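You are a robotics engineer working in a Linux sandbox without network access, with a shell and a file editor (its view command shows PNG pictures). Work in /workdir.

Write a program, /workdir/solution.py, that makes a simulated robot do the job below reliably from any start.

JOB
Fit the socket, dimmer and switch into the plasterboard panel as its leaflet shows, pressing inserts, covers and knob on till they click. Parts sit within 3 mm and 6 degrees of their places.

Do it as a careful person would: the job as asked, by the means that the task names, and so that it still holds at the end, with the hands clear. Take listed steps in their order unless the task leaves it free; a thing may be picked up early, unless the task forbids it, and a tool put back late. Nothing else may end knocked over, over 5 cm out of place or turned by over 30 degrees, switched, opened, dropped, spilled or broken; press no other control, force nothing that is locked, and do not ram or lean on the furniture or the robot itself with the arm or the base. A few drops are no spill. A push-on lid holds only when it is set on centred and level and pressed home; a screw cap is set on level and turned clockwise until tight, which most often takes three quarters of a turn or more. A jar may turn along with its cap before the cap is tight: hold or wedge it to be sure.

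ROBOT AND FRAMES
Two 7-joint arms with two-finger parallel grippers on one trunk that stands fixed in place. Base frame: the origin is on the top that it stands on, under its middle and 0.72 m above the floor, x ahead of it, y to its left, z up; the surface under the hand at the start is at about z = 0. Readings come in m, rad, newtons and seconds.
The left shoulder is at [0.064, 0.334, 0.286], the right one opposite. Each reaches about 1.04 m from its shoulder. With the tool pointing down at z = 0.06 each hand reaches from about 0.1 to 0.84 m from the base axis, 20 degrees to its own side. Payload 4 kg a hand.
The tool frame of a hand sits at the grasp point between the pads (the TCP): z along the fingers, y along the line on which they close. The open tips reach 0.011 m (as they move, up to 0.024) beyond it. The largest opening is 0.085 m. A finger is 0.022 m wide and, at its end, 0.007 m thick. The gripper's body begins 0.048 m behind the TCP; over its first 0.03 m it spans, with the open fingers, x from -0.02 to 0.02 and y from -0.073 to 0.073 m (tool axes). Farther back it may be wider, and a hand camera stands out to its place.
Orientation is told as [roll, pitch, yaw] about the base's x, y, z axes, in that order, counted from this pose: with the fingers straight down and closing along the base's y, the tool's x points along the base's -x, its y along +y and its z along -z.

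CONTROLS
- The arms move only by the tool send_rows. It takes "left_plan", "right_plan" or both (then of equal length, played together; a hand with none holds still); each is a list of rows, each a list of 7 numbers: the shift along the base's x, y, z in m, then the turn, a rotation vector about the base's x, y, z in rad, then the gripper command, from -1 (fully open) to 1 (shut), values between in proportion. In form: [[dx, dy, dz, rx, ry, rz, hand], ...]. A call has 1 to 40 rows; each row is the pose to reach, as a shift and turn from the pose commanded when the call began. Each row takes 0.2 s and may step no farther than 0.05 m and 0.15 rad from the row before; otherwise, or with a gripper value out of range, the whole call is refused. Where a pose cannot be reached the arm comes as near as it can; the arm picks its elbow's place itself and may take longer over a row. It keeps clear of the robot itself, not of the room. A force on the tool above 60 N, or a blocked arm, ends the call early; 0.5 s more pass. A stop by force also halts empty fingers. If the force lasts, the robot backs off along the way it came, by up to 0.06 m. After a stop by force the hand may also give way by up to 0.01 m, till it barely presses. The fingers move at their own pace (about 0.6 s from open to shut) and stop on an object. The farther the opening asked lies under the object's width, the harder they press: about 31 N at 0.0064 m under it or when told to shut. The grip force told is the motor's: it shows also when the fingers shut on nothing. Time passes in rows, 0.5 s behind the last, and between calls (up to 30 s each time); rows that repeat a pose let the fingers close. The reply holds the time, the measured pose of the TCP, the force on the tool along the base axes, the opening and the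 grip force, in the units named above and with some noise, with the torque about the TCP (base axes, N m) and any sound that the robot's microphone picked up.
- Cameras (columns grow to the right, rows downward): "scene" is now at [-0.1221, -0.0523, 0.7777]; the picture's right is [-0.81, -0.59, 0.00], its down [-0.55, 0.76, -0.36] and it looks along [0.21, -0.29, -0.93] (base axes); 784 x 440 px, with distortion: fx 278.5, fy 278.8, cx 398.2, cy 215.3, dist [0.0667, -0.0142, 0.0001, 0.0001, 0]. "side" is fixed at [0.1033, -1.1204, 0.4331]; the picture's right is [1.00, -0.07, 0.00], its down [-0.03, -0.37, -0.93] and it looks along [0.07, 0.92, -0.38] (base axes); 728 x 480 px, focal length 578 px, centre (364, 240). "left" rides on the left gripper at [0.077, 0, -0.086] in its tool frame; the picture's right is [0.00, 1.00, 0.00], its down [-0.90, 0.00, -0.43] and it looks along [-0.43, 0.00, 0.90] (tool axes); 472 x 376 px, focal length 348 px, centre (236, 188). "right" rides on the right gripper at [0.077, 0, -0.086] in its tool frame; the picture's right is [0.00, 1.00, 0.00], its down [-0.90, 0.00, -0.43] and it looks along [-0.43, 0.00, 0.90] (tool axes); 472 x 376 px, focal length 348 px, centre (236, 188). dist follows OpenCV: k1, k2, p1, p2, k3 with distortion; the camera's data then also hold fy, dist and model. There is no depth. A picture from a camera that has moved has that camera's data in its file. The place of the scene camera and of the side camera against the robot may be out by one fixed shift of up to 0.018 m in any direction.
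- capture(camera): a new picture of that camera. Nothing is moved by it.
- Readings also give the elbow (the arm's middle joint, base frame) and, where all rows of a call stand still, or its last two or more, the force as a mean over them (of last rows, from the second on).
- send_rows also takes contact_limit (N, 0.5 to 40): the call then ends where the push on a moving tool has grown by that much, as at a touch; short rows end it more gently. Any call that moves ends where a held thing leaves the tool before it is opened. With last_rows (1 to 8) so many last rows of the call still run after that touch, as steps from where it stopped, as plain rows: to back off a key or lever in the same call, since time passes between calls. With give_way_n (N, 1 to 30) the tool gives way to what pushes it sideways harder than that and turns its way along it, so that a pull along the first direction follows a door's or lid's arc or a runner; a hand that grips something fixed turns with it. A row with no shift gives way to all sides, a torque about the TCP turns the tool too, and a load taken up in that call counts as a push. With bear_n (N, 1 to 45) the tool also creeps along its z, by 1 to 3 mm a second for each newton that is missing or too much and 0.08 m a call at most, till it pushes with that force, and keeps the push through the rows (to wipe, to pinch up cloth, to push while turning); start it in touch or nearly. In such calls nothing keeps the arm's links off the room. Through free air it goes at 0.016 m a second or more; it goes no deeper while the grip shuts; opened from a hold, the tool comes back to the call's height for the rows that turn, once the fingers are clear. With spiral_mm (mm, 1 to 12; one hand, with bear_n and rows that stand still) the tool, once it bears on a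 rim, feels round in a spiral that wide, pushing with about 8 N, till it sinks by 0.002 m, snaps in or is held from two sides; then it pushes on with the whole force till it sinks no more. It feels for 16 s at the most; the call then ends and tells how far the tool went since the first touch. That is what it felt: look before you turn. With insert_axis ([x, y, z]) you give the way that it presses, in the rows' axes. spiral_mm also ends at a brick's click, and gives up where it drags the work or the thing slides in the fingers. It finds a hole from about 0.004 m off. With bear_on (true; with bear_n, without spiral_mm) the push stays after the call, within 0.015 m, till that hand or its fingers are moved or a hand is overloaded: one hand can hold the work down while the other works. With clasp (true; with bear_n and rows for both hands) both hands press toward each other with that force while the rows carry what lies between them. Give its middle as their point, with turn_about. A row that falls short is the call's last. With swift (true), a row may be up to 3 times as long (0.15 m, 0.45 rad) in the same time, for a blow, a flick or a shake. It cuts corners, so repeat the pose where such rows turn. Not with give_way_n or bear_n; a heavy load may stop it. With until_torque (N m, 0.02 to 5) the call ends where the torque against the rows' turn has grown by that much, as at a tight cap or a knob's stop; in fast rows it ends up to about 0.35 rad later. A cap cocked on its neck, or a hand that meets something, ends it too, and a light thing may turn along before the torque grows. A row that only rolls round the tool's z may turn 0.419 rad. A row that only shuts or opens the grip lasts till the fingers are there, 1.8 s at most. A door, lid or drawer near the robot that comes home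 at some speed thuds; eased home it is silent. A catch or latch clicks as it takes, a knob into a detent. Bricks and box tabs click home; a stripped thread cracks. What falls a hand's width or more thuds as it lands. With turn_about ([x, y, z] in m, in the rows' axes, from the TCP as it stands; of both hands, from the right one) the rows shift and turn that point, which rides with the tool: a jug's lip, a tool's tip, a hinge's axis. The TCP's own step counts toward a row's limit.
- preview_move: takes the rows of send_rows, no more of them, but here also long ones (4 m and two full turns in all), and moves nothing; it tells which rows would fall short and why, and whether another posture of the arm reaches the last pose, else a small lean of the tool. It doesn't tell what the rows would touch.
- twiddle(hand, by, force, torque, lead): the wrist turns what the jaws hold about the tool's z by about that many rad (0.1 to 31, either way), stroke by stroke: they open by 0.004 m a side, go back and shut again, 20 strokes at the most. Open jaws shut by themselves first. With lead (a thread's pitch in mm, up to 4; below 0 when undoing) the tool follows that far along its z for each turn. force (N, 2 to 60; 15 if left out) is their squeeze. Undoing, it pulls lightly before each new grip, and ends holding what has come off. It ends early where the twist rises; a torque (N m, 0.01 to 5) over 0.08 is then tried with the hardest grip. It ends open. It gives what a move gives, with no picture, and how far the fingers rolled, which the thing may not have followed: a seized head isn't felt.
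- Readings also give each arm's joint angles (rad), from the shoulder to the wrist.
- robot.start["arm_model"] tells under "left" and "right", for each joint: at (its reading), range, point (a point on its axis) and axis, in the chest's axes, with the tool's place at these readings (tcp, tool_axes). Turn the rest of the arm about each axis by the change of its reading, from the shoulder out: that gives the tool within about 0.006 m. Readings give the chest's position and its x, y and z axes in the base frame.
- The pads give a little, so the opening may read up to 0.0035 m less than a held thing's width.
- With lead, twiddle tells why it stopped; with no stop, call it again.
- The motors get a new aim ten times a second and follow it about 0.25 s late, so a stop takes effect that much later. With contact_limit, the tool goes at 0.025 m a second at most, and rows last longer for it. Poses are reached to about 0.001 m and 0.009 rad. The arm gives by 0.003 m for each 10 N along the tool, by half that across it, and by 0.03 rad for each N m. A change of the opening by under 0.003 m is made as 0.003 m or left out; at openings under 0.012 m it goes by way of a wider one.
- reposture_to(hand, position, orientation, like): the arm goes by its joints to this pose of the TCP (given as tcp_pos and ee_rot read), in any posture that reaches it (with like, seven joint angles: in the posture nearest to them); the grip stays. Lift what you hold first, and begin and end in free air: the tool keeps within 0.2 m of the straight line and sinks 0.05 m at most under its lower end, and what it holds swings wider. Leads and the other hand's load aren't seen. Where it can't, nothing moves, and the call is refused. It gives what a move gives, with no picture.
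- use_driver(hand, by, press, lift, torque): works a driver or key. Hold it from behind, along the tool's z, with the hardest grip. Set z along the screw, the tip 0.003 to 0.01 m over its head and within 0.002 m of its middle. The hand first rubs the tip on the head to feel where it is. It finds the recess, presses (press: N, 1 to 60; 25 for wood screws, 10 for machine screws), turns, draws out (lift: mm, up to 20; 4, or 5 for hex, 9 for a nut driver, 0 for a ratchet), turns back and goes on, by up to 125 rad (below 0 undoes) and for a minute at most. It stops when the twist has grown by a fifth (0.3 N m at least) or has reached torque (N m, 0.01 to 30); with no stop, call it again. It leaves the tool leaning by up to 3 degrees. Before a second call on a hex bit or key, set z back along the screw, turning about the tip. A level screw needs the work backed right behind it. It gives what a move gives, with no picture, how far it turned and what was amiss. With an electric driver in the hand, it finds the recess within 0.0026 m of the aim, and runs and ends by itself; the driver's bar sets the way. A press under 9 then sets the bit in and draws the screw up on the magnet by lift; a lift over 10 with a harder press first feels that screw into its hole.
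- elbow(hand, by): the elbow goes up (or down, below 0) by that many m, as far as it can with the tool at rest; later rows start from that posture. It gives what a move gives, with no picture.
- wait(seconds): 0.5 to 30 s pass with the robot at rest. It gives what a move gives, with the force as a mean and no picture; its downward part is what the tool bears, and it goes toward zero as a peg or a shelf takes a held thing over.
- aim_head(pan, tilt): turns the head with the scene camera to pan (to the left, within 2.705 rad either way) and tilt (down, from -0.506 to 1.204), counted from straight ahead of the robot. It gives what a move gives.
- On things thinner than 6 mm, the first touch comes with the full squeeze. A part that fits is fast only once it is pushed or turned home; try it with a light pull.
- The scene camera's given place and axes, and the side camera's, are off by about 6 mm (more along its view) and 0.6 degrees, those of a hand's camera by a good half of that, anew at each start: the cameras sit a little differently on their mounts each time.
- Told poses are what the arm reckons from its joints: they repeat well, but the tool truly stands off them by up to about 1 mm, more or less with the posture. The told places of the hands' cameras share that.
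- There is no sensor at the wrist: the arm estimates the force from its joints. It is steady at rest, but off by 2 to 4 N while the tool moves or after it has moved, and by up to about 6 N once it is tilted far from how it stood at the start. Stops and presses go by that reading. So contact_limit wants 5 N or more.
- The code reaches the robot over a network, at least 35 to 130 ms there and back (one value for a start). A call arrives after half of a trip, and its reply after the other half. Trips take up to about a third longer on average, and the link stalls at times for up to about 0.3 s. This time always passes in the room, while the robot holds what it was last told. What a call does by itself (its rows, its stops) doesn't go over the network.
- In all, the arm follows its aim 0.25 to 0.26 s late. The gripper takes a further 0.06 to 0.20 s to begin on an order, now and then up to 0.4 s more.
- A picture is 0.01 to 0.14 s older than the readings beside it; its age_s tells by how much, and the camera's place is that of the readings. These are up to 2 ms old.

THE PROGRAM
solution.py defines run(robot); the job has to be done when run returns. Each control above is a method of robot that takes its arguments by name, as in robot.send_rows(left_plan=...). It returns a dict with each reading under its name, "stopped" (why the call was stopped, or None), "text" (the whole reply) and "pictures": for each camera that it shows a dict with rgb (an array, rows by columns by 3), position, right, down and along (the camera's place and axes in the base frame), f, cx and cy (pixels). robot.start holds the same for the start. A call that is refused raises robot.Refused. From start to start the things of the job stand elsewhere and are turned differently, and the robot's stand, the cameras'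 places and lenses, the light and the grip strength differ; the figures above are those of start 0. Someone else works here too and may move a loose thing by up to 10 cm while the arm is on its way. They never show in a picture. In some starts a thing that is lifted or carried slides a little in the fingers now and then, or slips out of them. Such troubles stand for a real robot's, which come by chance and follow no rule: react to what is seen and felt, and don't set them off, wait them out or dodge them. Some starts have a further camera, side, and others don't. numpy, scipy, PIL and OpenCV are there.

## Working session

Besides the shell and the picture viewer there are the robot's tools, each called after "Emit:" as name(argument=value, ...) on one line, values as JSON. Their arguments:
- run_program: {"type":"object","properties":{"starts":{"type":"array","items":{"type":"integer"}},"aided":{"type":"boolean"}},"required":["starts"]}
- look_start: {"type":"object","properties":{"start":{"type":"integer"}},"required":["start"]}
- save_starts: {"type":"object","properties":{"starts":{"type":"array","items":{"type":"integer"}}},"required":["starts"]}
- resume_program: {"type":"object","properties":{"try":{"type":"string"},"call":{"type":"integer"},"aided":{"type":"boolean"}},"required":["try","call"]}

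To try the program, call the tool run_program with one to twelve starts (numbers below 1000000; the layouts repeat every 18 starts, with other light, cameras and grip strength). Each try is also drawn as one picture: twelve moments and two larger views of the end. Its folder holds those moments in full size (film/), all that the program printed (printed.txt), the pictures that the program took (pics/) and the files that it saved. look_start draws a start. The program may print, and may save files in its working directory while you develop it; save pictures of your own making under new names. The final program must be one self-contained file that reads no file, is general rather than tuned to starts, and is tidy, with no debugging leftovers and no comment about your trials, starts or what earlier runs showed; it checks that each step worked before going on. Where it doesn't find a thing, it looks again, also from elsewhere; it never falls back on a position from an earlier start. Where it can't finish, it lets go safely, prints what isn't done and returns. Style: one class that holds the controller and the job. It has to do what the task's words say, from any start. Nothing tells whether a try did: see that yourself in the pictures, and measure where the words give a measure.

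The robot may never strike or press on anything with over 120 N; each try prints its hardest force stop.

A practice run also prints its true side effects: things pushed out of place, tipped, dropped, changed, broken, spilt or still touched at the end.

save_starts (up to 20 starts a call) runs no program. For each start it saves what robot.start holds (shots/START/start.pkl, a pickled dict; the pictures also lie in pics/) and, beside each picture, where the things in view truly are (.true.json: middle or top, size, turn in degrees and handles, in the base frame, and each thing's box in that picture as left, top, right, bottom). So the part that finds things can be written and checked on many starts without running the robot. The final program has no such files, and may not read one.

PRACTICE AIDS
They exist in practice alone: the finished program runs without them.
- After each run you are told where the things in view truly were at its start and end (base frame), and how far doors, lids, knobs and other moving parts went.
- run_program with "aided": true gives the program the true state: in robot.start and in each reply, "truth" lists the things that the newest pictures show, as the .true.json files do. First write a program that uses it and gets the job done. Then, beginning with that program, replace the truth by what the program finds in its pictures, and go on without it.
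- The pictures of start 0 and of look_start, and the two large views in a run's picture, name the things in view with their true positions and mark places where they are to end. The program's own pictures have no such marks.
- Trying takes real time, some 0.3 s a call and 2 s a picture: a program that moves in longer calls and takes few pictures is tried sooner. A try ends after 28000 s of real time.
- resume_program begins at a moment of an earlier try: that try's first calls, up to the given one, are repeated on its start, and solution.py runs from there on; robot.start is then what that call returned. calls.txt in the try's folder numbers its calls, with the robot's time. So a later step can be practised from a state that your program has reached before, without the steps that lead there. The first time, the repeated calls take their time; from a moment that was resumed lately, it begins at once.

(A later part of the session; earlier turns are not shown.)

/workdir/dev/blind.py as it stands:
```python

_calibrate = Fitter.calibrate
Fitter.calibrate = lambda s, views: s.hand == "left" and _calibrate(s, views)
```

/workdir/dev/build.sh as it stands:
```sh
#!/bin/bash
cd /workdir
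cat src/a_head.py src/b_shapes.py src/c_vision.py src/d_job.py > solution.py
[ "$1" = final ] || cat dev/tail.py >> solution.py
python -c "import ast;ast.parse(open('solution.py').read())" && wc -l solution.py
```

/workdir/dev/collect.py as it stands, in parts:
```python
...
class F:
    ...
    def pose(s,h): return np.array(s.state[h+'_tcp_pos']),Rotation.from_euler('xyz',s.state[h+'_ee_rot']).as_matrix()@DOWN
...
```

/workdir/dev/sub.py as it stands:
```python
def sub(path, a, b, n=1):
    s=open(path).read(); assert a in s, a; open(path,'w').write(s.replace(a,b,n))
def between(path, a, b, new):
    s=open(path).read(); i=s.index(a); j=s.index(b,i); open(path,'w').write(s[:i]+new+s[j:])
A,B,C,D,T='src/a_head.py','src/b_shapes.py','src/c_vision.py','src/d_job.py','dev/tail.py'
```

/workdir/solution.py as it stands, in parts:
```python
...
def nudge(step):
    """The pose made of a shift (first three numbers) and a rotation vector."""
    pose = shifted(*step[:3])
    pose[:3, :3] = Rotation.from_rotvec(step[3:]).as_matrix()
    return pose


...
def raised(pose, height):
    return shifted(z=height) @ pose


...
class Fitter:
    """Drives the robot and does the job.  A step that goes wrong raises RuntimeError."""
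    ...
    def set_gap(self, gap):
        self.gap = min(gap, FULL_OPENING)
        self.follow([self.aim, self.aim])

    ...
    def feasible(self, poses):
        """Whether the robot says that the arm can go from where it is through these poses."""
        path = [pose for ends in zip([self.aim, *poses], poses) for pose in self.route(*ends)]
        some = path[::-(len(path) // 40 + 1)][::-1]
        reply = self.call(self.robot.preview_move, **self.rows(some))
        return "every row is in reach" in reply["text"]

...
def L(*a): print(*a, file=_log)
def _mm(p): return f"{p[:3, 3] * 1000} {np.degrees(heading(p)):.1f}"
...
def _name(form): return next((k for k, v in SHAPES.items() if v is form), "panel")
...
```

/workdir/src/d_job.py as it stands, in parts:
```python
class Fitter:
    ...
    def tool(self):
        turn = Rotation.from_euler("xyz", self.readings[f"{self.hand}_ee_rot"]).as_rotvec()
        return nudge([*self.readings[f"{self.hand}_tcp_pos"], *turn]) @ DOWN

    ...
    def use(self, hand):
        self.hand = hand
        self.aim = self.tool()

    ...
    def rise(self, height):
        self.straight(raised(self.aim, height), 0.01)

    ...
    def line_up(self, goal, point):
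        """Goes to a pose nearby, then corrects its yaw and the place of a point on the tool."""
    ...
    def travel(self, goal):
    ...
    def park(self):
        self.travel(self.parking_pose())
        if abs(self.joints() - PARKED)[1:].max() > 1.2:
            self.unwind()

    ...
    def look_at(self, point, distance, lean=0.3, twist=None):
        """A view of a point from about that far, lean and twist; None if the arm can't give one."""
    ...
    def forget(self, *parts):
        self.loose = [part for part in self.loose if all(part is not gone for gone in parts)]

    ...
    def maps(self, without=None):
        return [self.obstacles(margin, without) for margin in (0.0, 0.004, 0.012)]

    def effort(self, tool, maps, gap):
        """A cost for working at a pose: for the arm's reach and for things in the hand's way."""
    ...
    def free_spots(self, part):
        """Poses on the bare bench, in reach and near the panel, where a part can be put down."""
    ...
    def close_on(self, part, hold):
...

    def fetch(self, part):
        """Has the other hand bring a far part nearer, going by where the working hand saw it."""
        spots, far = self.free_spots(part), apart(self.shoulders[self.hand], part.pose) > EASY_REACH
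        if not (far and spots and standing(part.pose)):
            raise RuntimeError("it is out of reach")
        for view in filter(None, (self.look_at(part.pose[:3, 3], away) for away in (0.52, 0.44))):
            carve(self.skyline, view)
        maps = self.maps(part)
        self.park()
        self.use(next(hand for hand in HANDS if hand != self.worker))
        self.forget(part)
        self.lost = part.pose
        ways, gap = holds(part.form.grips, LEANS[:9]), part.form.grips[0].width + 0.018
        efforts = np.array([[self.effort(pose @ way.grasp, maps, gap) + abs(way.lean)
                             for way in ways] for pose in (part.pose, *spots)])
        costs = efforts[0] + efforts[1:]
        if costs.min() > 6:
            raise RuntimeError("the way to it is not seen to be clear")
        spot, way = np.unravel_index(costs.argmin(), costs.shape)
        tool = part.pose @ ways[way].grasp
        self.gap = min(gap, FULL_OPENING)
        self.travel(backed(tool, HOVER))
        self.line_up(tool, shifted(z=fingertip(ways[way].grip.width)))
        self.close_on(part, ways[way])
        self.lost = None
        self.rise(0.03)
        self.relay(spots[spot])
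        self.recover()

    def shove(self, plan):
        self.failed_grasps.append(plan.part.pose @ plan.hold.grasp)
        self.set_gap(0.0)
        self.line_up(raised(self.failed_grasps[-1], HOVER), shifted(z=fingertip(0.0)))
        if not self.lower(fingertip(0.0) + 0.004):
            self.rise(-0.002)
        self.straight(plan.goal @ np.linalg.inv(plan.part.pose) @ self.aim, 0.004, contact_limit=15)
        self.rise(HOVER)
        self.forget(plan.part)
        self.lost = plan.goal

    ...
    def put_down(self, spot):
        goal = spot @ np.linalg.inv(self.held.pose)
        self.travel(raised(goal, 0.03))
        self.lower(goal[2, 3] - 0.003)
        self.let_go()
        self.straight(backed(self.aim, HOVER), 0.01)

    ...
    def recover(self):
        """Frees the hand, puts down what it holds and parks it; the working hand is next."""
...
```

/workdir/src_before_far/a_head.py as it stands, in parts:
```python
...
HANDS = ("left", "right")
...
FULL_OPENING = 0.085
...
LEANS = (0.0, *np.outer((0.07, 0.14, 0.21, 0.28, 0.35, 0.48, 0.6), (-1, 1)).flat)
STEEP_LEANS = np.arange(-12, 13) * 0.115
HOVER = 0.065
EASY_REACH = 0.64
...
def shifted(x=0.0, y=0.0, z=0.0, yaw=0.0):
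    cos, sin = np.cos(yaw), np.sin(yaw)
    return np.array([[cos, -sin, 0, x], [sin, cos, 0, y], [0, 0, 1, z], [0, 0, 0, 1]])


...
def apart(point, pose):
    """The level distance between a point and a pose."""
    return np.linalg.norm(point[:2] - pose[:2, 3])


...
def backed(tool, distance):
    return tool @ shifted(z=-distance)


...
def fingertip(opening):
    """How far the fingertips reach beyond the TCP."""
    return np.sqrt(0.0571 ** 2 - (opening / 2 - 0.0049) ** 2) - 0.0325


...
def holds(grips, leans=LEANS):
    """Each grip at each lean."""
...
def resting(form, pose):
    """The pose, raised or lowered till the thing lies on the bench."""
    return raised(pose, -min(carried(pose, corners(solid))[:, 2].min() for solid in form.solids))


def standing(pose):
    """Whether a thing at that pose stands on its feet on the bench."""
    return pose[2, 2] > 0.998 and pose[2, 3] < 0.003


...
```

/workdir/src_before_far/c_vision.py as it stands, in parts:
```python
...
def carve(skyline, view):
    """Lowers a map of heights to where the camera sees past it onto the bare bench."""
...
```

View /tmp/m.png

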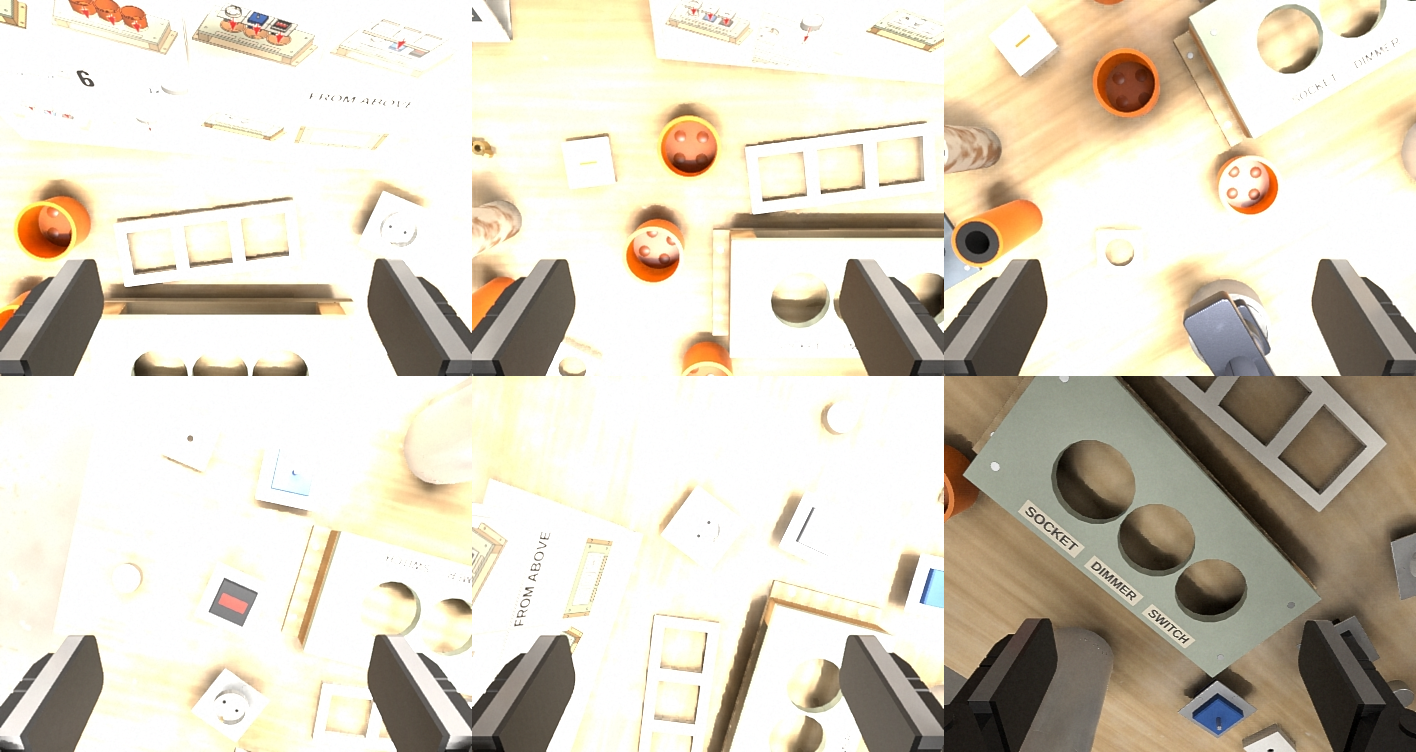

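```bash
cd /workdir && python - <<'E'
exec(open('dev/sub.py').read())
between(D,'''    def fetch(self, part):''','''    def shove(self, plan):''','''    def fetch(self, part):
        """Has the other hand bring a far part nearer, going by where the working hand saw it."""
        goals = [resting(part.form, shifted(*(spot - part.pose)[:2, 3]) @ part.pose)
                 for spot in self.free_spots(part)]
        if not goals or apart(self.shoulders[self.hand], part.pose) < EASY_REACH:
            raise RuntimeError("no way to take it was found")
        for view in filter(None, (self.look_at(part.pose[:3, 3], away) for away in (0.52, 0.44))):
            carve(self.skyline, view)
        self.park()
        self.use(next(hand for hand in HANDS if hand != self.worker))
        maps, self.lost = self.maps(part), part.pose
        self.forget(part)
        ways = holds(part.form.grips, LEANS[:9]) if standing(part.pose) else [
            way._replace(grasp=shifted(yaw=turn) @ way.grasp)
            for way in holds(part.form.tilters, STEEP_LEANS) for turn in part.form.alike]
        self.gap = min(ways[0].grip.width + 0.018, FULL_OPENING)
        tools = [[pose @ way.grasp for way in ways] for pose in (part.pose, *goals)]
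        efforts = np.array([[self.effort(tool, maps, self.gap) + abs(tool[2, 0]) for tool in row]
                            for row in tools])
        costs = efforts[0] + efforts[1:]
        if costs.min() > 6:
            raise RuntimeError("the way to it is not seen to be clear")
        goal, way = np.unravel_index(costs.argmin(), costs.shape)
        self.travel(backed(tools[0][way], HOVER))
        self.line_up(tools[0][way], shifted(z=fingertip(ways[way].grip.width)))
        self.close_on(part, ways[way])
        self.rise(0.03)
        self.put_down(goals[goal])
        self.lost = goals[goal]
        self.recover()

''')
E
awk 'length>100' src/*.py; sed -n 1,178p src/b_shapes.py; ls dev
```

```text
# The things of the job

def shape(solids, edges, spots, period, **handling):
    """A kind of thing, with its origin in the middle of its underside and its x along the panel.

    solids   convex prisms: (outline, bottom, top)
    edges    what a fit follows
    spots    (points, colours, least share of them); the first hold however it is turned
    period   the turn after which its outline is the same, 0 if it is round
    chamfer  how far beside the edges they may show
    marks    edges that tell its turn where its outline does not, and the turns to try
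    window   the diameter of the opening in its top through which the marks show
    under    more edges, for when it has fallen over
    alike    the turns, short of half a circle, after which its body is the same
    lying    its tilt about its x when it lies on its side
    grips    the ways in which the jaws can hold it
    tilters  grips from above and below, along its x, by which it is set on its feet
    regrips  grips so high up that it can go all the way home in the jaws
    home     its height on the panel
    entry    the height above home at which it may first touch,
    mouth    at which it has to be in line,
    inside   and below which it is in
    floor    the height of what lies under the fingertips there
    guide    the part that it is lined up with, if not the whole panel
    repeat   the turn after which it fits its place again, 0 if any turn will do
    play     how far it may end turned
    clicks   whether it clicks home
    spins    whether it can turn in the fingers on its way in
    """
    defaults = {"chamfer": 0.0, "marks": None, "window": 0.1, "under": np.empty((0, 6)),
                "alike": SQUARE[:2] if period else ROUND[:8], "lying": np.pi / 2, "regrips": (),
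                "guide": None, "repeat": period, "play": 0.06, "clicks": True, "spins": False}
    return SimpleNamespace(solids=solids, edges=np.vstack(edges), spots=spots, period=period,
                           height=max(top for *_, top in solids), **{**defaults, **handling})


def grips(width, height, turns, places=((0, 0),), seats=True, side=np.eye(4)):
    """Grips by the jaws' gap, the fingertips' place and their turn; not all suit the panel."""
    frames = [shifted(*place, height) @ side for place in places]
    return [SimpleNamespace(width=width, frame=frame, turn=turn, seats=seats)
            for frame in frames for turn in turns]


def tilters(width, from_above, from_below, places=((0, 0),)):
    return [*grips(width, from_above, SQUARE[1::2], places),
            *grips(width, from_below, SQUARE[1::2], places, side=DOWN)]


def thing(form, pose, merit=2.0, view=None, **more):
    """A shape at a pose, with the merit of its fit and the view that it was last measured in."""
    return SimpleNamespace(form=form, pose=pose, merit=merit, view=view, **more)


def insert(boss, top, details, spots, period, turns, extra=(), **handling):
    body, plate = rectangle(0.04), rectangle(0.070)
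    return shape(
        [(rectangle(0.036), 0, 0.002), (body, 0.002, 0.02), (circle(0.054), 0.02, 0.028),
         (plate, 0.028, 0.0289), (boss, 0.0289, top), *extra],
        [rim(plate, 0.0289), rim(boss, top), rim(boss, 0.0293, 0.006), *details],
        [*spots, (dots(rectangle(0.063), 0.029), GREY, 0.7),
         (dots(rectangle(0.077), 0.029), ANY - GREY, 0.5),
         (dots(rectangle(0.09), 0.015), WOOD, 0.3)],
        period, grips=grips(0.044, 0.0305, turns), tilters=tilters(0.07, 0.016, 0.037), lying=1.04,
        under=np.vstack([rim(body, 0.002), rim(rectangle(0.036), 0)]),
        home=0.0297, entry=0.028, mouth=0.028, inside=0.025, floor=BOARD_TOP, play=0.019,
        **handling)


def cover(detail, spots, period, **handling):
    face = rectangle(0.0549)
    return shape(
        [(face, 0, 0.014)], [rim(face, 0.014), rim(face, 0, 0.009), detail],
        [(ring(0.046, 0.014), PALE, 0.8), *spots, (dots(rectangle(0.049), 0.014), PALE, 0.8),
         (dots(rectangle(0.061), 0.014), ANY - PALE, 0.5),
         (dots(rectangle(0.075), 0.007), WOOD, 0.3)],
        period, grips=grips(0.055, 0.006, SQUARE), regrips=grips(0.055, 0.0103, SQUARE),
        tilters=tilters(0.055, 0.006, 0.011),
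        under=np.vstack([rim(face, 0, 0.005), rim(rectangle(0.045), 0)]),
        home=0.059, mouth=0.009, inside=0.006, floor=0.068, guide="frame", **handling)


SQUARE = np.arange(4) * np.pi / 2
ROUND = np.arange(16) * np.pi / 8
GANGS = (-PITCH, 0.0, PITCH)
BOARD = rectangle(0.300, 0.140)
LABEL_Y = -0.0562
PIN_HOLES = np.vstack([rim(circle(0.005, x, corners=12), 0.03) for x in (-0.0095, 0.0095)])
KNOCK_OUTS = np.vstack([rim(circle(0.015, *middle, corners=16), 0.003)
                        for middle in rectangle(0.026)])
SWITCH_STRIPE = rim(rectangle(0.0304, 0.0122), 0.0405, 0.002)
ROCKER_STRIPE = rim(rectangle(0.021, 0.0038), 0.0143, 0.0015)

PANEL = shape(
    [(BOARD, 0, BOARD_TOP), (rectangle(0.34, 0.14), 0, 0.012)],
    [rim(BOARD, BOARD_TOP, 0.005), *(rim(circle(0.068, x), BOARD_TOP) for x in GANGS),
     *(rim(rectangle(0.060, 0.0153, x, LABEL_Y), BOARD_TOP, 0.004) for x in GANGS)],
    [(ring(0.12, BOARD_TOP, 16), GREEN, 0.25),
     (np.vstack([ring(0.056, BOARD_TOP, x=x) for x in GANGS]), ANY - GREEN, 0.7),
     (dots(rectangle(0.284, 0.084, y=0.001), BOARD_TOP, 0.03), GREEN, 0.7),
     (dots(rectangle(0.28, 0.01, y=-LABEL_Y), BOARD_TOP, 0.04), GREEN, 0.7),
     (dots(rectangle(0.19, 0.008, y=LABEL_Y), BOARD_TOP, 0.02), ANY - GREEN, 0.4),
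     (dots(rectangle(0.32, 0.16), BOARD_TOP, 0.04), ANY - GREEN, 0.7)], 2 * np.pi)

PLAIN_BOARD = SimpleNamespace(solids=[(rectangle(0.294, 0.134), BOARD_TOP, BOARD_TOP)])
HOLES_AND_LABELS = SimpleNamespace(solids=[
    (outline, BOARD_TOP, BOARD_TOP) for x in GANGS
    for outline in (circle(0.072, x), rectangle(0.064, 0.019, x, LABEL_Y))])

SHAPES = {
    "wall box": shape(
        [(circle(0.0675), 0, 0.046), (circle(0.0705), 0.046, 0.047)],
        [rim(circle(0.0707, corners=48), 0.047), rim(circle(0.0619, corners=48), 0.047),
         rim(circle(0.068), 0.003, 0.009)],
        [(ring(0.05, 0.047, 12), ORANGE, 0.45), (ring(0.03, 0.047), ORANGE | OTHER, 0.7),
         (ring(0.058, 0.047, 16), ORANGE | OTHER, 0.7),
         (ring(0.061, 0.003, 16), ORANGE | OTHER, 0.5),
         (ring(0.082, 0.047, 16), ANY - ORANGE - OTHER, 0.35), (ring(0.1, 0.024, 16), WOOD, 0.3)],
        0, marks=(KNOCK_OUTS, np.arange(-30, 30) * np.pi / 120), window=0.056,
        under=rim(circle(0.0675, corners=48), 0.003),
        grips=grips(0.067, 0.035, ROUND), tilters=tilters(0.067, 0.035, 0.022),
        home=0.0103, entry=0.046, mouth=0.046, inside=0.043, floor=BOARD_TOP, repeat=np.pi / 2,
        clicks=False),
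    "socket insert": insert(
        circle(0.0443, corners=32), 0.0401, [rim(circle(0.0382, corners=32), 0.0401)],
        [(np.vstack([ring(0.041, 0.04), ring(0.008, 0.04)]), GREY, 0.75)],
        np.pi, ROUND, marks=(PIN_HOLES, SQUARE[:2]), spins=True),
    "dimmer insert": insert(
        rectangle(0.0441), 0.0383, [], [(ring(0.032, 0.038), BLUE, 0.7)],
        np.pi / 2, SQUARE, [(circle(0.006, corners=8), 0.038, 0.055)]),
    "switch insert": insert(
        rectangle(0.0441), 0.0384, [SWITCH_STRIPE],
        [(ring(0.005, 0.04, 4), ORANGE, 0.7), (dots(rectangle(0.024, 0.005), 0.04), ORANGE, 0.7),
         (dots(rectangle(0.036, 0.026), 0.04), GREY, 0.7)],
        np.pi, SQUARE, marks=(SWITCH_STRIPE, SQUARE[:2])),
    "frame": shape(
        [*((rectangle(0.223, 0.0122, y=y), 0, 0.012) for y in (-0.0344, 0.0344)),
         *((rectangle(0.0122, 0.081, x=x), 0, 0.012) for x in (-0.1054, 0.1054)),
         *((rectangle(0.0144, 0.081, x=x), 0, 0.012) for x in (-PITCH / 2, PITCH / 2))],
        [rim(rectangle(0.223, 0.081), 0.0119, 0.004),
         *(rim(rectangle(0.0566, x=x), 0.0119, 0.004) for x in GANGS)],
        [(ring(0.075, 0.012, 12), PALE, 0.5),
         (np.vstack([ring(0.04, 0.012, x=x) for x in GANGS]), ANY - PALE, 0.6),
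         *((dots(rectangle(0.069, x=x), 0.012, 0.015), PALE, 0.72) for x in GANGS),
         (dots(rectangle(0.232, 0.09), 0.012, 0.03), ANY - PALE, 0.6)],
        np.pi, alike=[0.0], tilters=tilters(0.0144, 0.003, 0.009, [(-0.0355, 0), (0.0355, 0)]),
        under=np.vstack([rim(rectangle(0.223, 0.081), 0), rim(rectangle(0.2147, 0.0727), 0)]),
        grips=[*grips(0.081, 0.003, SQUARE[::2], [(x, 0) for x in (0, -0.02, 0.02, -0.036, 0.036)]),
               *grips(0.0122, 0.003, SQUARE[::2], [(0, -0.0344), (0, 0.0344)], seats=False)],
        home=BOARD_TOP, entry=0.03, mouth=0.0027, inside=0.0007, floor=BOARD_TOP, clicks=False),
    "socket cover": cover(
        rim(circle(0.0384, corners=32), 0.0139), [(ring(0.026, 0.014), ANY - PALE, 0.7)],
        np.pi / 2, entry=0.012),
    "dimmer cover": cover(
        rim(circle(0.0088, corners=16), 0.014),
        [(ring(0.017, 0.014, 12), PALE, 0.9), (ring(0.003, 0.014, 4), ANY - PALE - ORANGE, 0.5)],
        np.pi / 2, entry=0.026),
    "switch rocker": cover(
        ROCKER_STRIPE,
        [(dots(rectangle(0.02, 0.014), 0.014, 0.02)[::2], PALE, 0.9),
         (dots(rectangle(0.018, 0.0005), 0.014, 0.005), ORANGE | WOOD | OTHER, 0.6)],
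        np.pi, marks=(ROCKER_STRIPE, SQUARE[:2]), entry=0.012),
    "knob": shape(
        [(circle(0.035), 0, 0.015), (circle(0.0329), 0.015, 0.016)],
        [rim(circle(0.0332, corners=48), 0.016), rim(circle(0.036, corners=10), 0, 0.02)],
        [(np.vstack([ring(0.012, 0.016), ring(0.028, 0.016)]), GREY, 0.85),
         (ring(0.04, 0.016, 16), ANY - PALE, 0.7), (ring(0.056, 0.008, 16), WOOD, 0.5)],
        0, chamfer=0.0005,
        under=np.vstack([rim(circle(0.0355, corners=48), 0), rim(circle(0.0063, corners=12), 0)]),
        grips=grips(0.035, 0.005, ROUND), tilters=tilters(0.035, 0.005, 0.012),
        home=0.0737, entry=0.011, mouth=0.011, inside=0.008, floor=0.073),
}

WALL_BOX = SHAPES["wall box"]
STEPS = (("wall box", 0), ("wall box", 1), ("wall box", 2),
         ("socket insert", 0), ("dimmer insert", 1), ("switch insert", 2), ("frame", 1),
         ("socket cover", 0), ("dimmer cover", 1), ("switch rocker", 2), ("knob", 1))


ba.py
ba2.py
balk.py
base.py
bias.py
blind.py
boxturn.py
brief.sh
build.sh
col.py
col2.py
collect.py
data.py
drops.py
drops2.py
drops3.py
exp.py
expo.py
h.py
inject.py
knob.py
knob2.py
last.sh
mkresume.py
mont.py
off.py
pic.py
pics.py
replan.py
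restudy.py
stock.py
sub.py
t1.py
t2.py
t3.py
t4.py
t5.py
t6.py
tail.py
trace.py
vis.py
wig.py
```

```bash
cd /workdir && for d in runs/064_*; do echo $d $(grep -c FETCH $d/log.txt) $(grep FETCH $d/log.txt | awk '{print $2,$3}' | tr '\n' ';'); done; cat dev/drops.py | head -50
```

```text
runs/064_start195 5 socket insert;dimmer insert;switch insert;dimmer cover;knob [;
runs/064_start196 4 socket insert;switch insert;dimmer cover;knob [;
runs/064_start197 0
runs/064_start198 5 socket insert;switch insert;dimmer cover;dimmer cover;knob [;
runs/064_start199 2 dimmer cover;knob [;
runs/064_start200 3 dimmer cover;dimmer cover;knob [;

_sight = Fitter.sight
_dropped = set()
def _drop(s, seat):
    n = len(s.fitted)
    if n in _dropped or n not in DROPS:
        return _sight(s, seat)
    _dropped.add(n)
    rng = np.random.default_rng(int(abs(s.panel[0, 3]) * 1e5) + n)
    path = s.route(s.aim, raised(seat, s.held.form.entry + 0.018) @ np.linalg.inv(s.held.pose))
    path = [p for p in path if p[2, 3] > 0.09] or path
    far = [np.linalg.norm(p[:2, 3] - s.aim[:2, 3]) for p in path]
    pose = path[int(np.argmin(np.abs(np.array(far) - rng.uniform(*SHARE) * far[-1])))]
    maps = s.maps()
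    options = [pose @ nudge([0, 0, 0, 0, t, 0]) for t in rng.permutation(np.arange(-9, 10) * 0.1) if abs(t) >= TILT] + [pose]
    pose = next((p for p in options if s.effort(p, maps, 0.085) < 1 and s.feasible([p])), pose)
    s.travel(pose)
    L("  DROP", _name(s.held.form), _mm(s.tool() @ s.held.pose), "tilt %.2f" % np.arccos(np.clip((s.tool() @ s.held.pose)[2, 2], -1, 1)))
    s.held, s.lost, s.unchecked = None, s.aim, s.open_boxes()
    s.set_gap(FULL_OPENING)
    raise RuntimeError("dropped on purpose")
Fitter.sight = _drop
_search = Fitter.search
def _budget(s, *a):
    if _n[0] > 1200: raise LookupError("budget of this test is used up")
    return _search(s, *a)
Fitter.search = _budget
```

```bash
cd /workdir && cat > dev/fetchdrop.py <<'E'

_put_down = Fitter.put_down
_dropped = set()
def _tip(s, spot):
    n = len(s.fitted)
    if s.hand == s.worker or n in _dropped or n not in (3, 5, 8, 10):
        return _put_down(s, spot)
    _dropped.add(n)
    pose = raised(s.aim, 0.03)
    maps = s.maps()
    options = [pose @ nudge([0, 0, 0, 0, t, 0]) for t in (0.85, -0.85, 0.7, -0.7)] + [pose]
    pose = next((p for p in options if s.effort(p, maps, 0.085) < 1 and s.feasible([p])), pose)
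    s.travel(pose)
    L("  DROP", _name(s.held.form), _mm(s.tool() @ s.held.pose), "tilt %.2f" % np.arccos(np.clip((s.tool() @ s.held.pose)[2, 2], -1, 1)))
    s.held, s.lost = None, s.aim
    s.set_gap(FULL_OPENING)
    raise RuntimeError("dropped on purpose")
Fitter.put_down = _tip
E
dev/build.sh && cat dev/blind.py dev/fetchdrop.py >> solution.py
```

```text
1865 solution.py
```

Emit:
run_program(starts=[48,195,196,198])

```text
start 48: the program ran to its end; ended at 2579 s after 1155 calls; force stops 0; side effects: none; picture: runs/072_start48/film.png
truly, at the start (base frame, m): wall box middle [0.143, -0.103, 0.024], turned -122.0 degrees; wall box middle [0.308, -0.041, 0.024], turned -112.0 degrees; wall box middle [0.431, -0.083, 0.024], turned -92.0 degrees; triple frame middle [0.406, -0.264, 0.006], turned -82.0 degrees; socket insert middle [0.43, -0.489, 0.02], turned -112.0 degrees; dimmer insert middle [0.143, -0.494, 0.028], turned -87.0 degrees; switch insert middle [0.301, -0.52, 0.02], turned -99.0 degrees; socket cover middle [0.144, 0.073, 0.007], turned -118.0 degrees; dimmer cover middle [0.134, -0.617, 0.007], turned -97.0 degrees; switch rocker middle [0.413, 0.039, 0.007], turned -83.0 degrees; dimmer knob middle [0.311, -0.652, 0.008], turned -84.0 degrees; panel leaflet middle [0.613, -0.261, 0.133], turned -95.0 degrees; worn stator middle [0.34, 0.155, 0.05], turned -90.0 degrees; wing nut middle [0.43, 0.17, 0.012], turned -120.0 degrees; new stator middle [0.24, 0.16, 0.05], turned -90.0 degrees
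truly, at the end (base frame, m): wall box middle [0.26, -0.28, 0.034], turned -90.0 degrees; wall box middle [0.26, -0.351, 0.034], turned -90.0 degrees; wall box middle [0.26, -0.209, 0.034], turned -89.0 degrees; triple frame middle [0.261, -0.281, 0.062], turned -90.0 degrees; socket insert middle [0.26, -0.209, 0.05], turned -90.0 degrees; dimmer insert middle [0.26, -0.28, 0.057], turned -90.0 degrees; switch insert middle [0.26, -0.351, 0.05], turned -90.0 degrees; socket cover middle [0.26, -0.209, 0.066], turned -90.0 degrees; dimmer cover middle [0.005, -0.613, 0.007], turned -105.0 degrees; switch rocker middle [0.413, 0.039, 0.007], turned -83.0 degrees; dimmer knob middle [0.311, -0.652, 0.008], turned -84.0 degrees; scrap tray middle [0.275, 0.545, 0.018], turned -90.0 degrees; outlet flange middle [0.405, 0.375, 0.027], turned -87.0 degrees; pump leaflet middle [0.649, 0.335, 0.133], turned -90.0 degrees; wing nut middle [0.43, 0.245, 0.012], turned -70.0 degrees
socket insert: dropped on purpose
socket insert: it slipped out of the fingers
switch insert: dropped on purpose
dimmer cover: dropped on purpose
dimmer cover: the fingers did not close on it
dimmer cover: something is in the way
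dimmer cover: something is in the way
dimmer cover: it was not between the fingers
a part was not found
Not fitted: dimmer cover, switch rocker, knob

start 195: the program ran to its end; ended at 2402 s after 1095 calls; force stops 0; side effects: none; picture: runs/072_start195/film.png
truly, at the start (base frame, m): wall box middle [0.109, -0.064, 0.024], turned -97.0 degrees; wall box middle [0.287, -0.068, 0.024], turned -100.0 degrees; wall box middle [0.416, -0.037, 0.024], turned -84.0 degrees; triple frame middle [0.409, -0.351, 0.006], turned -89.0 degrees; socket insert middle [0.395, -0.585, 0.02], turned -85.0 degrees; dimmer insert middle [0.17, -0.504, 0.028], turned -83.0 degrees; switch insert middle [0.294, -0.497, 0.02], turned -107.0 degrees; socket cover middle [0.247, 0.026, 0.007], turned -54.0 degrees; dimmer cover middle [0.221, -0.596, 0.007], turned -88.0 degrees; switch rocker middle [0.393, 0.051, 0.007], turned -74.0 degrees; dimmer knob middle [0.315, -0.632, 0.008], turned -95.0 degrees; worn stator middle [0.34, 0.155, 0.05], turned -90.0 degrees; panel leaflet middle [0.656, -0.266, 0.133], turned -93.0 degrees; wing nut middle [0.43, 0.17, 0.012], turned -120.0 degrees; new stator middle [0.24, 0.16, 0.05], turned -90.0 degrees
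truly, at the end (base frame, m): wall box middle [0.26, -0.351, 0.034], turned -89.0 degrees; wall box middle [0.26, -0.28, 0.034], turned -92.0 degrees; wall box middle [0.26, -0.209, 0.034], turned -90.0 degrees; triple frame middle [0.26, -0.28, 0.062], turned -90.0 degrees; socket insert middle [0.26, -0.209, 0.05], turned -90.0 degrees; dimmer insert middle [0.26, -0.28, 0.057], turned -90.0 degrees; switch insert middle [0.26, -0.351, 0.05], turned -90.0 degrees; socket cover middle [0.26, -0.209, 0.066], turned -90.0 degrees; dimmer cover middle [0.26, -0.28, 0.066], turned -90.0 degrees; switch rocker middle [0.26, -0.351, 0.066], turned -90.0 degrees; dimmer knob middle [0.26, -0.28, 0.082], turned -82.0 degrees; scrap tray middle [0.275, 0.545, 0.018], turned -90.0 degrees; outlet flange middle [0.405, 0.375, 0.027], turned -87.0 degrees; pump leaflet middle [0.649, 0.335, 0.133], turned -90.0 degrees; wing nut middle [0.43, 0.245, 0.012], turned -70.0 degrees
wall box: it slipped out of the fingers
socket insert: dropped on purpose
switch insert: dropped on purpose
frame: it slipped out of the fingers
socket cover: it slipped out of the fingers
dimmer cover: dropped on purpose
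knob: dropped on purpose

start 196: the program ran to its end; ended at 773 s after 347 calls; force stops 0; side effects: none; picture: runs/072_start196/film.png
truly, at the start (base frame, m): wall box middle [0.108, -0.063, 0.024], turned -84.0 degrees; wall box middle [0.274, -0.042, 0.024], turned -107.0 degrees; wall box middle [0.408, -0.056, 0.024], turned -81.0 degrees; triple frame middle [0.402, -0.233, 0.006], turned -82.0 degrees; socket insert middle [0.434, -0.559, 0.02], turned -73.0 degrees; dimmer insert middle [0.181, -0.495, 0.028], turned -118.0 degrees; switch insert middle [0.329, -0.503, 0.02], turned -104.0 degrees; socket cover middle [0.175, 0.038, 0.007], turned -101.0 degrees; dimmer cover middle [0.196, -0.601, 0.007], turned -99.0 degrees; switch rocker middle [0.31, 0.063, 0.007], turned -78.0 degrees; dimmer knob middle [0.352, -0.597, 0.008], turned -116.0 degrees; panel leaflet middle [0.628, -0.233, 0.133], turned -100.0 degrees; worn stator middle [0.34, 0.155, 0.05], turned -90.0 degrees; wing nut middle [0.43, 0.17, 0.012], turned -120.0 degrees; new stator middle [0.24, 0.16, 0.05], turned -90.0 degrees
truly, at the end (base frame, m): wall box middle [0.26, -0.35, 0.034], turned -89.0 degrees; wall box middle [0.26, -0.28, 0.034], turned -88.0 degrees; wall box middle [0.26, -0.21, 0.034], turned -88.0 degrees; triple frame middle [0.402, -0.233, 0.006], turned -82.0 degrees; socket insert middle [0.517, -0.575, 0.026], turned -88.0 degrees; dimmer insert middle [0.181, -0.495, 0.028], turned -118.0 degrees; switch insert middle [0.329, -0.503, 0.02], turned -104.0 degrees; socket cover middle [0.175, 0.038, 0.007], turned -101.0 degrees; dimmer cover middle [0.196, -0.601, 0.007], turned -99.0 degrees; switch rocker middle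 [0.31, 0.063, 0.007], turned -78.0 degrees; dimmer knob middle [0.352, -0.597, 0.008], turned -116.0 degrees; scrap tray middle [0.275, 0.545, 0.018], turned -90.0 degrees; outlet flange middle [0.405, 0.375, 0.027], turned -87.0 degrees; pump leaflet middle [0.649, 0.335, 0.133], turned -90.0 degrees; wing nut middle [0.43, 0.245, 0.012], turned -70.0 degrees
socket insert: dropped on purpose
a part was not found
Not fitted: socket insert, dimmer insert, switch insert, frame, socket cover, dimmer cover, switch rocker, knob

start 198: the program ran to its end; ended at 770 s after 335 calls; force stops 0; side effects: none; picture: runs/072_start198/film.png
truly, at the start (base frame, m): wall box middle [0.18, -0.077, 0.024], turned -109.0 degrees; wall box middle [0.313, -0.076, 0.024], turned -74.0 degrees; wall box middle [0.496, -0.101, 0.024], turned -74.0 degrees; triple frame middle [0.42, -0.278, 0.006], turned -90.0 degrees; socket insert middle [0.442, -0.521, 0.02], turned -82.0 degrees; dimmer insert middle [0.194, -0.488, 0.028], turned -86.0 degrees; switch insert middle [0.336, -0.509, 0.02], turned -104.0 degrees; socket cover middle [0.272, 0.079, 0.007], turned -79.0 degrees; dimmer cover middle [0.109, -0.565, 0.007], turned -94.0 degrees; switch rocker middle [0.382, 0.022, 0.007], turned -106.0 degrees; dimmer knob middle [0.321, -0.637, 0.008], turned -76.0 degrees; worn stator middle [0.34, 0.155, 0.05], turned -90.0 degrees; wing nut middle [0.43, 0.17, 0.012], turned -120.0 degrees; panel leaflet middle [0.662, -0.22, 0.133], turned -91.0 degrees; new stator middle [0.24, 0.16, 0.05], turned -90.0 degrees; wing nut middle [0.43, 0.245, 0.012], turned -70.0 degrees
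truly, at the end (base frame, m): wall box middle [0.26, -0.279, 0.034], turned -88.0 degrees; wall box middle [0.261, -0.21, 0.034], turned -90.0 degrees; wall box middle [0.26, -0.351, 0.034], turned -91.0 degrees; triple frame middle [0.42, -0.278, 0.006], turned -90.0 degrees; socket insert middle [0.525, -0.514, 0.026], turned -66.0 degrees; dimmer insert middle [0.194, -0.488, 0.028], turned -86.0 degrees; switch insert middle [0.336, -0.509, 0.02], turned -104.0 degrees; socket cover middle [0.272, 0.079, 0.007], turned -79.0 degrees; dimmer cover middle [0.109, -0.565, 0.007], turned -94.0 degrees; switch rocker middle [0.382, 0.022, 0.007], turned -106.0 degrees; dimmer knob middle [0.321, -0.637, 0.008], turned -76.0 degrees; scrap tray middle [0.275, 0.545, 0.018], turned -90.0 degrees; outlet flange middle [0.405, 0.375, 0.027], turned -87.0 degrees; pump leaflet middle [0.649, 0.335, 0.133], turned -90.0 degrees; wing nut middle [0.43, 0.245, 0.012], turned -70.0 degrees
socket insert: dropped on purpose
a part was not found
Not fitted: socket insert, dimmer insert, switch insert, frame, socket cover, dimmer cover, switch rocker, knob
```

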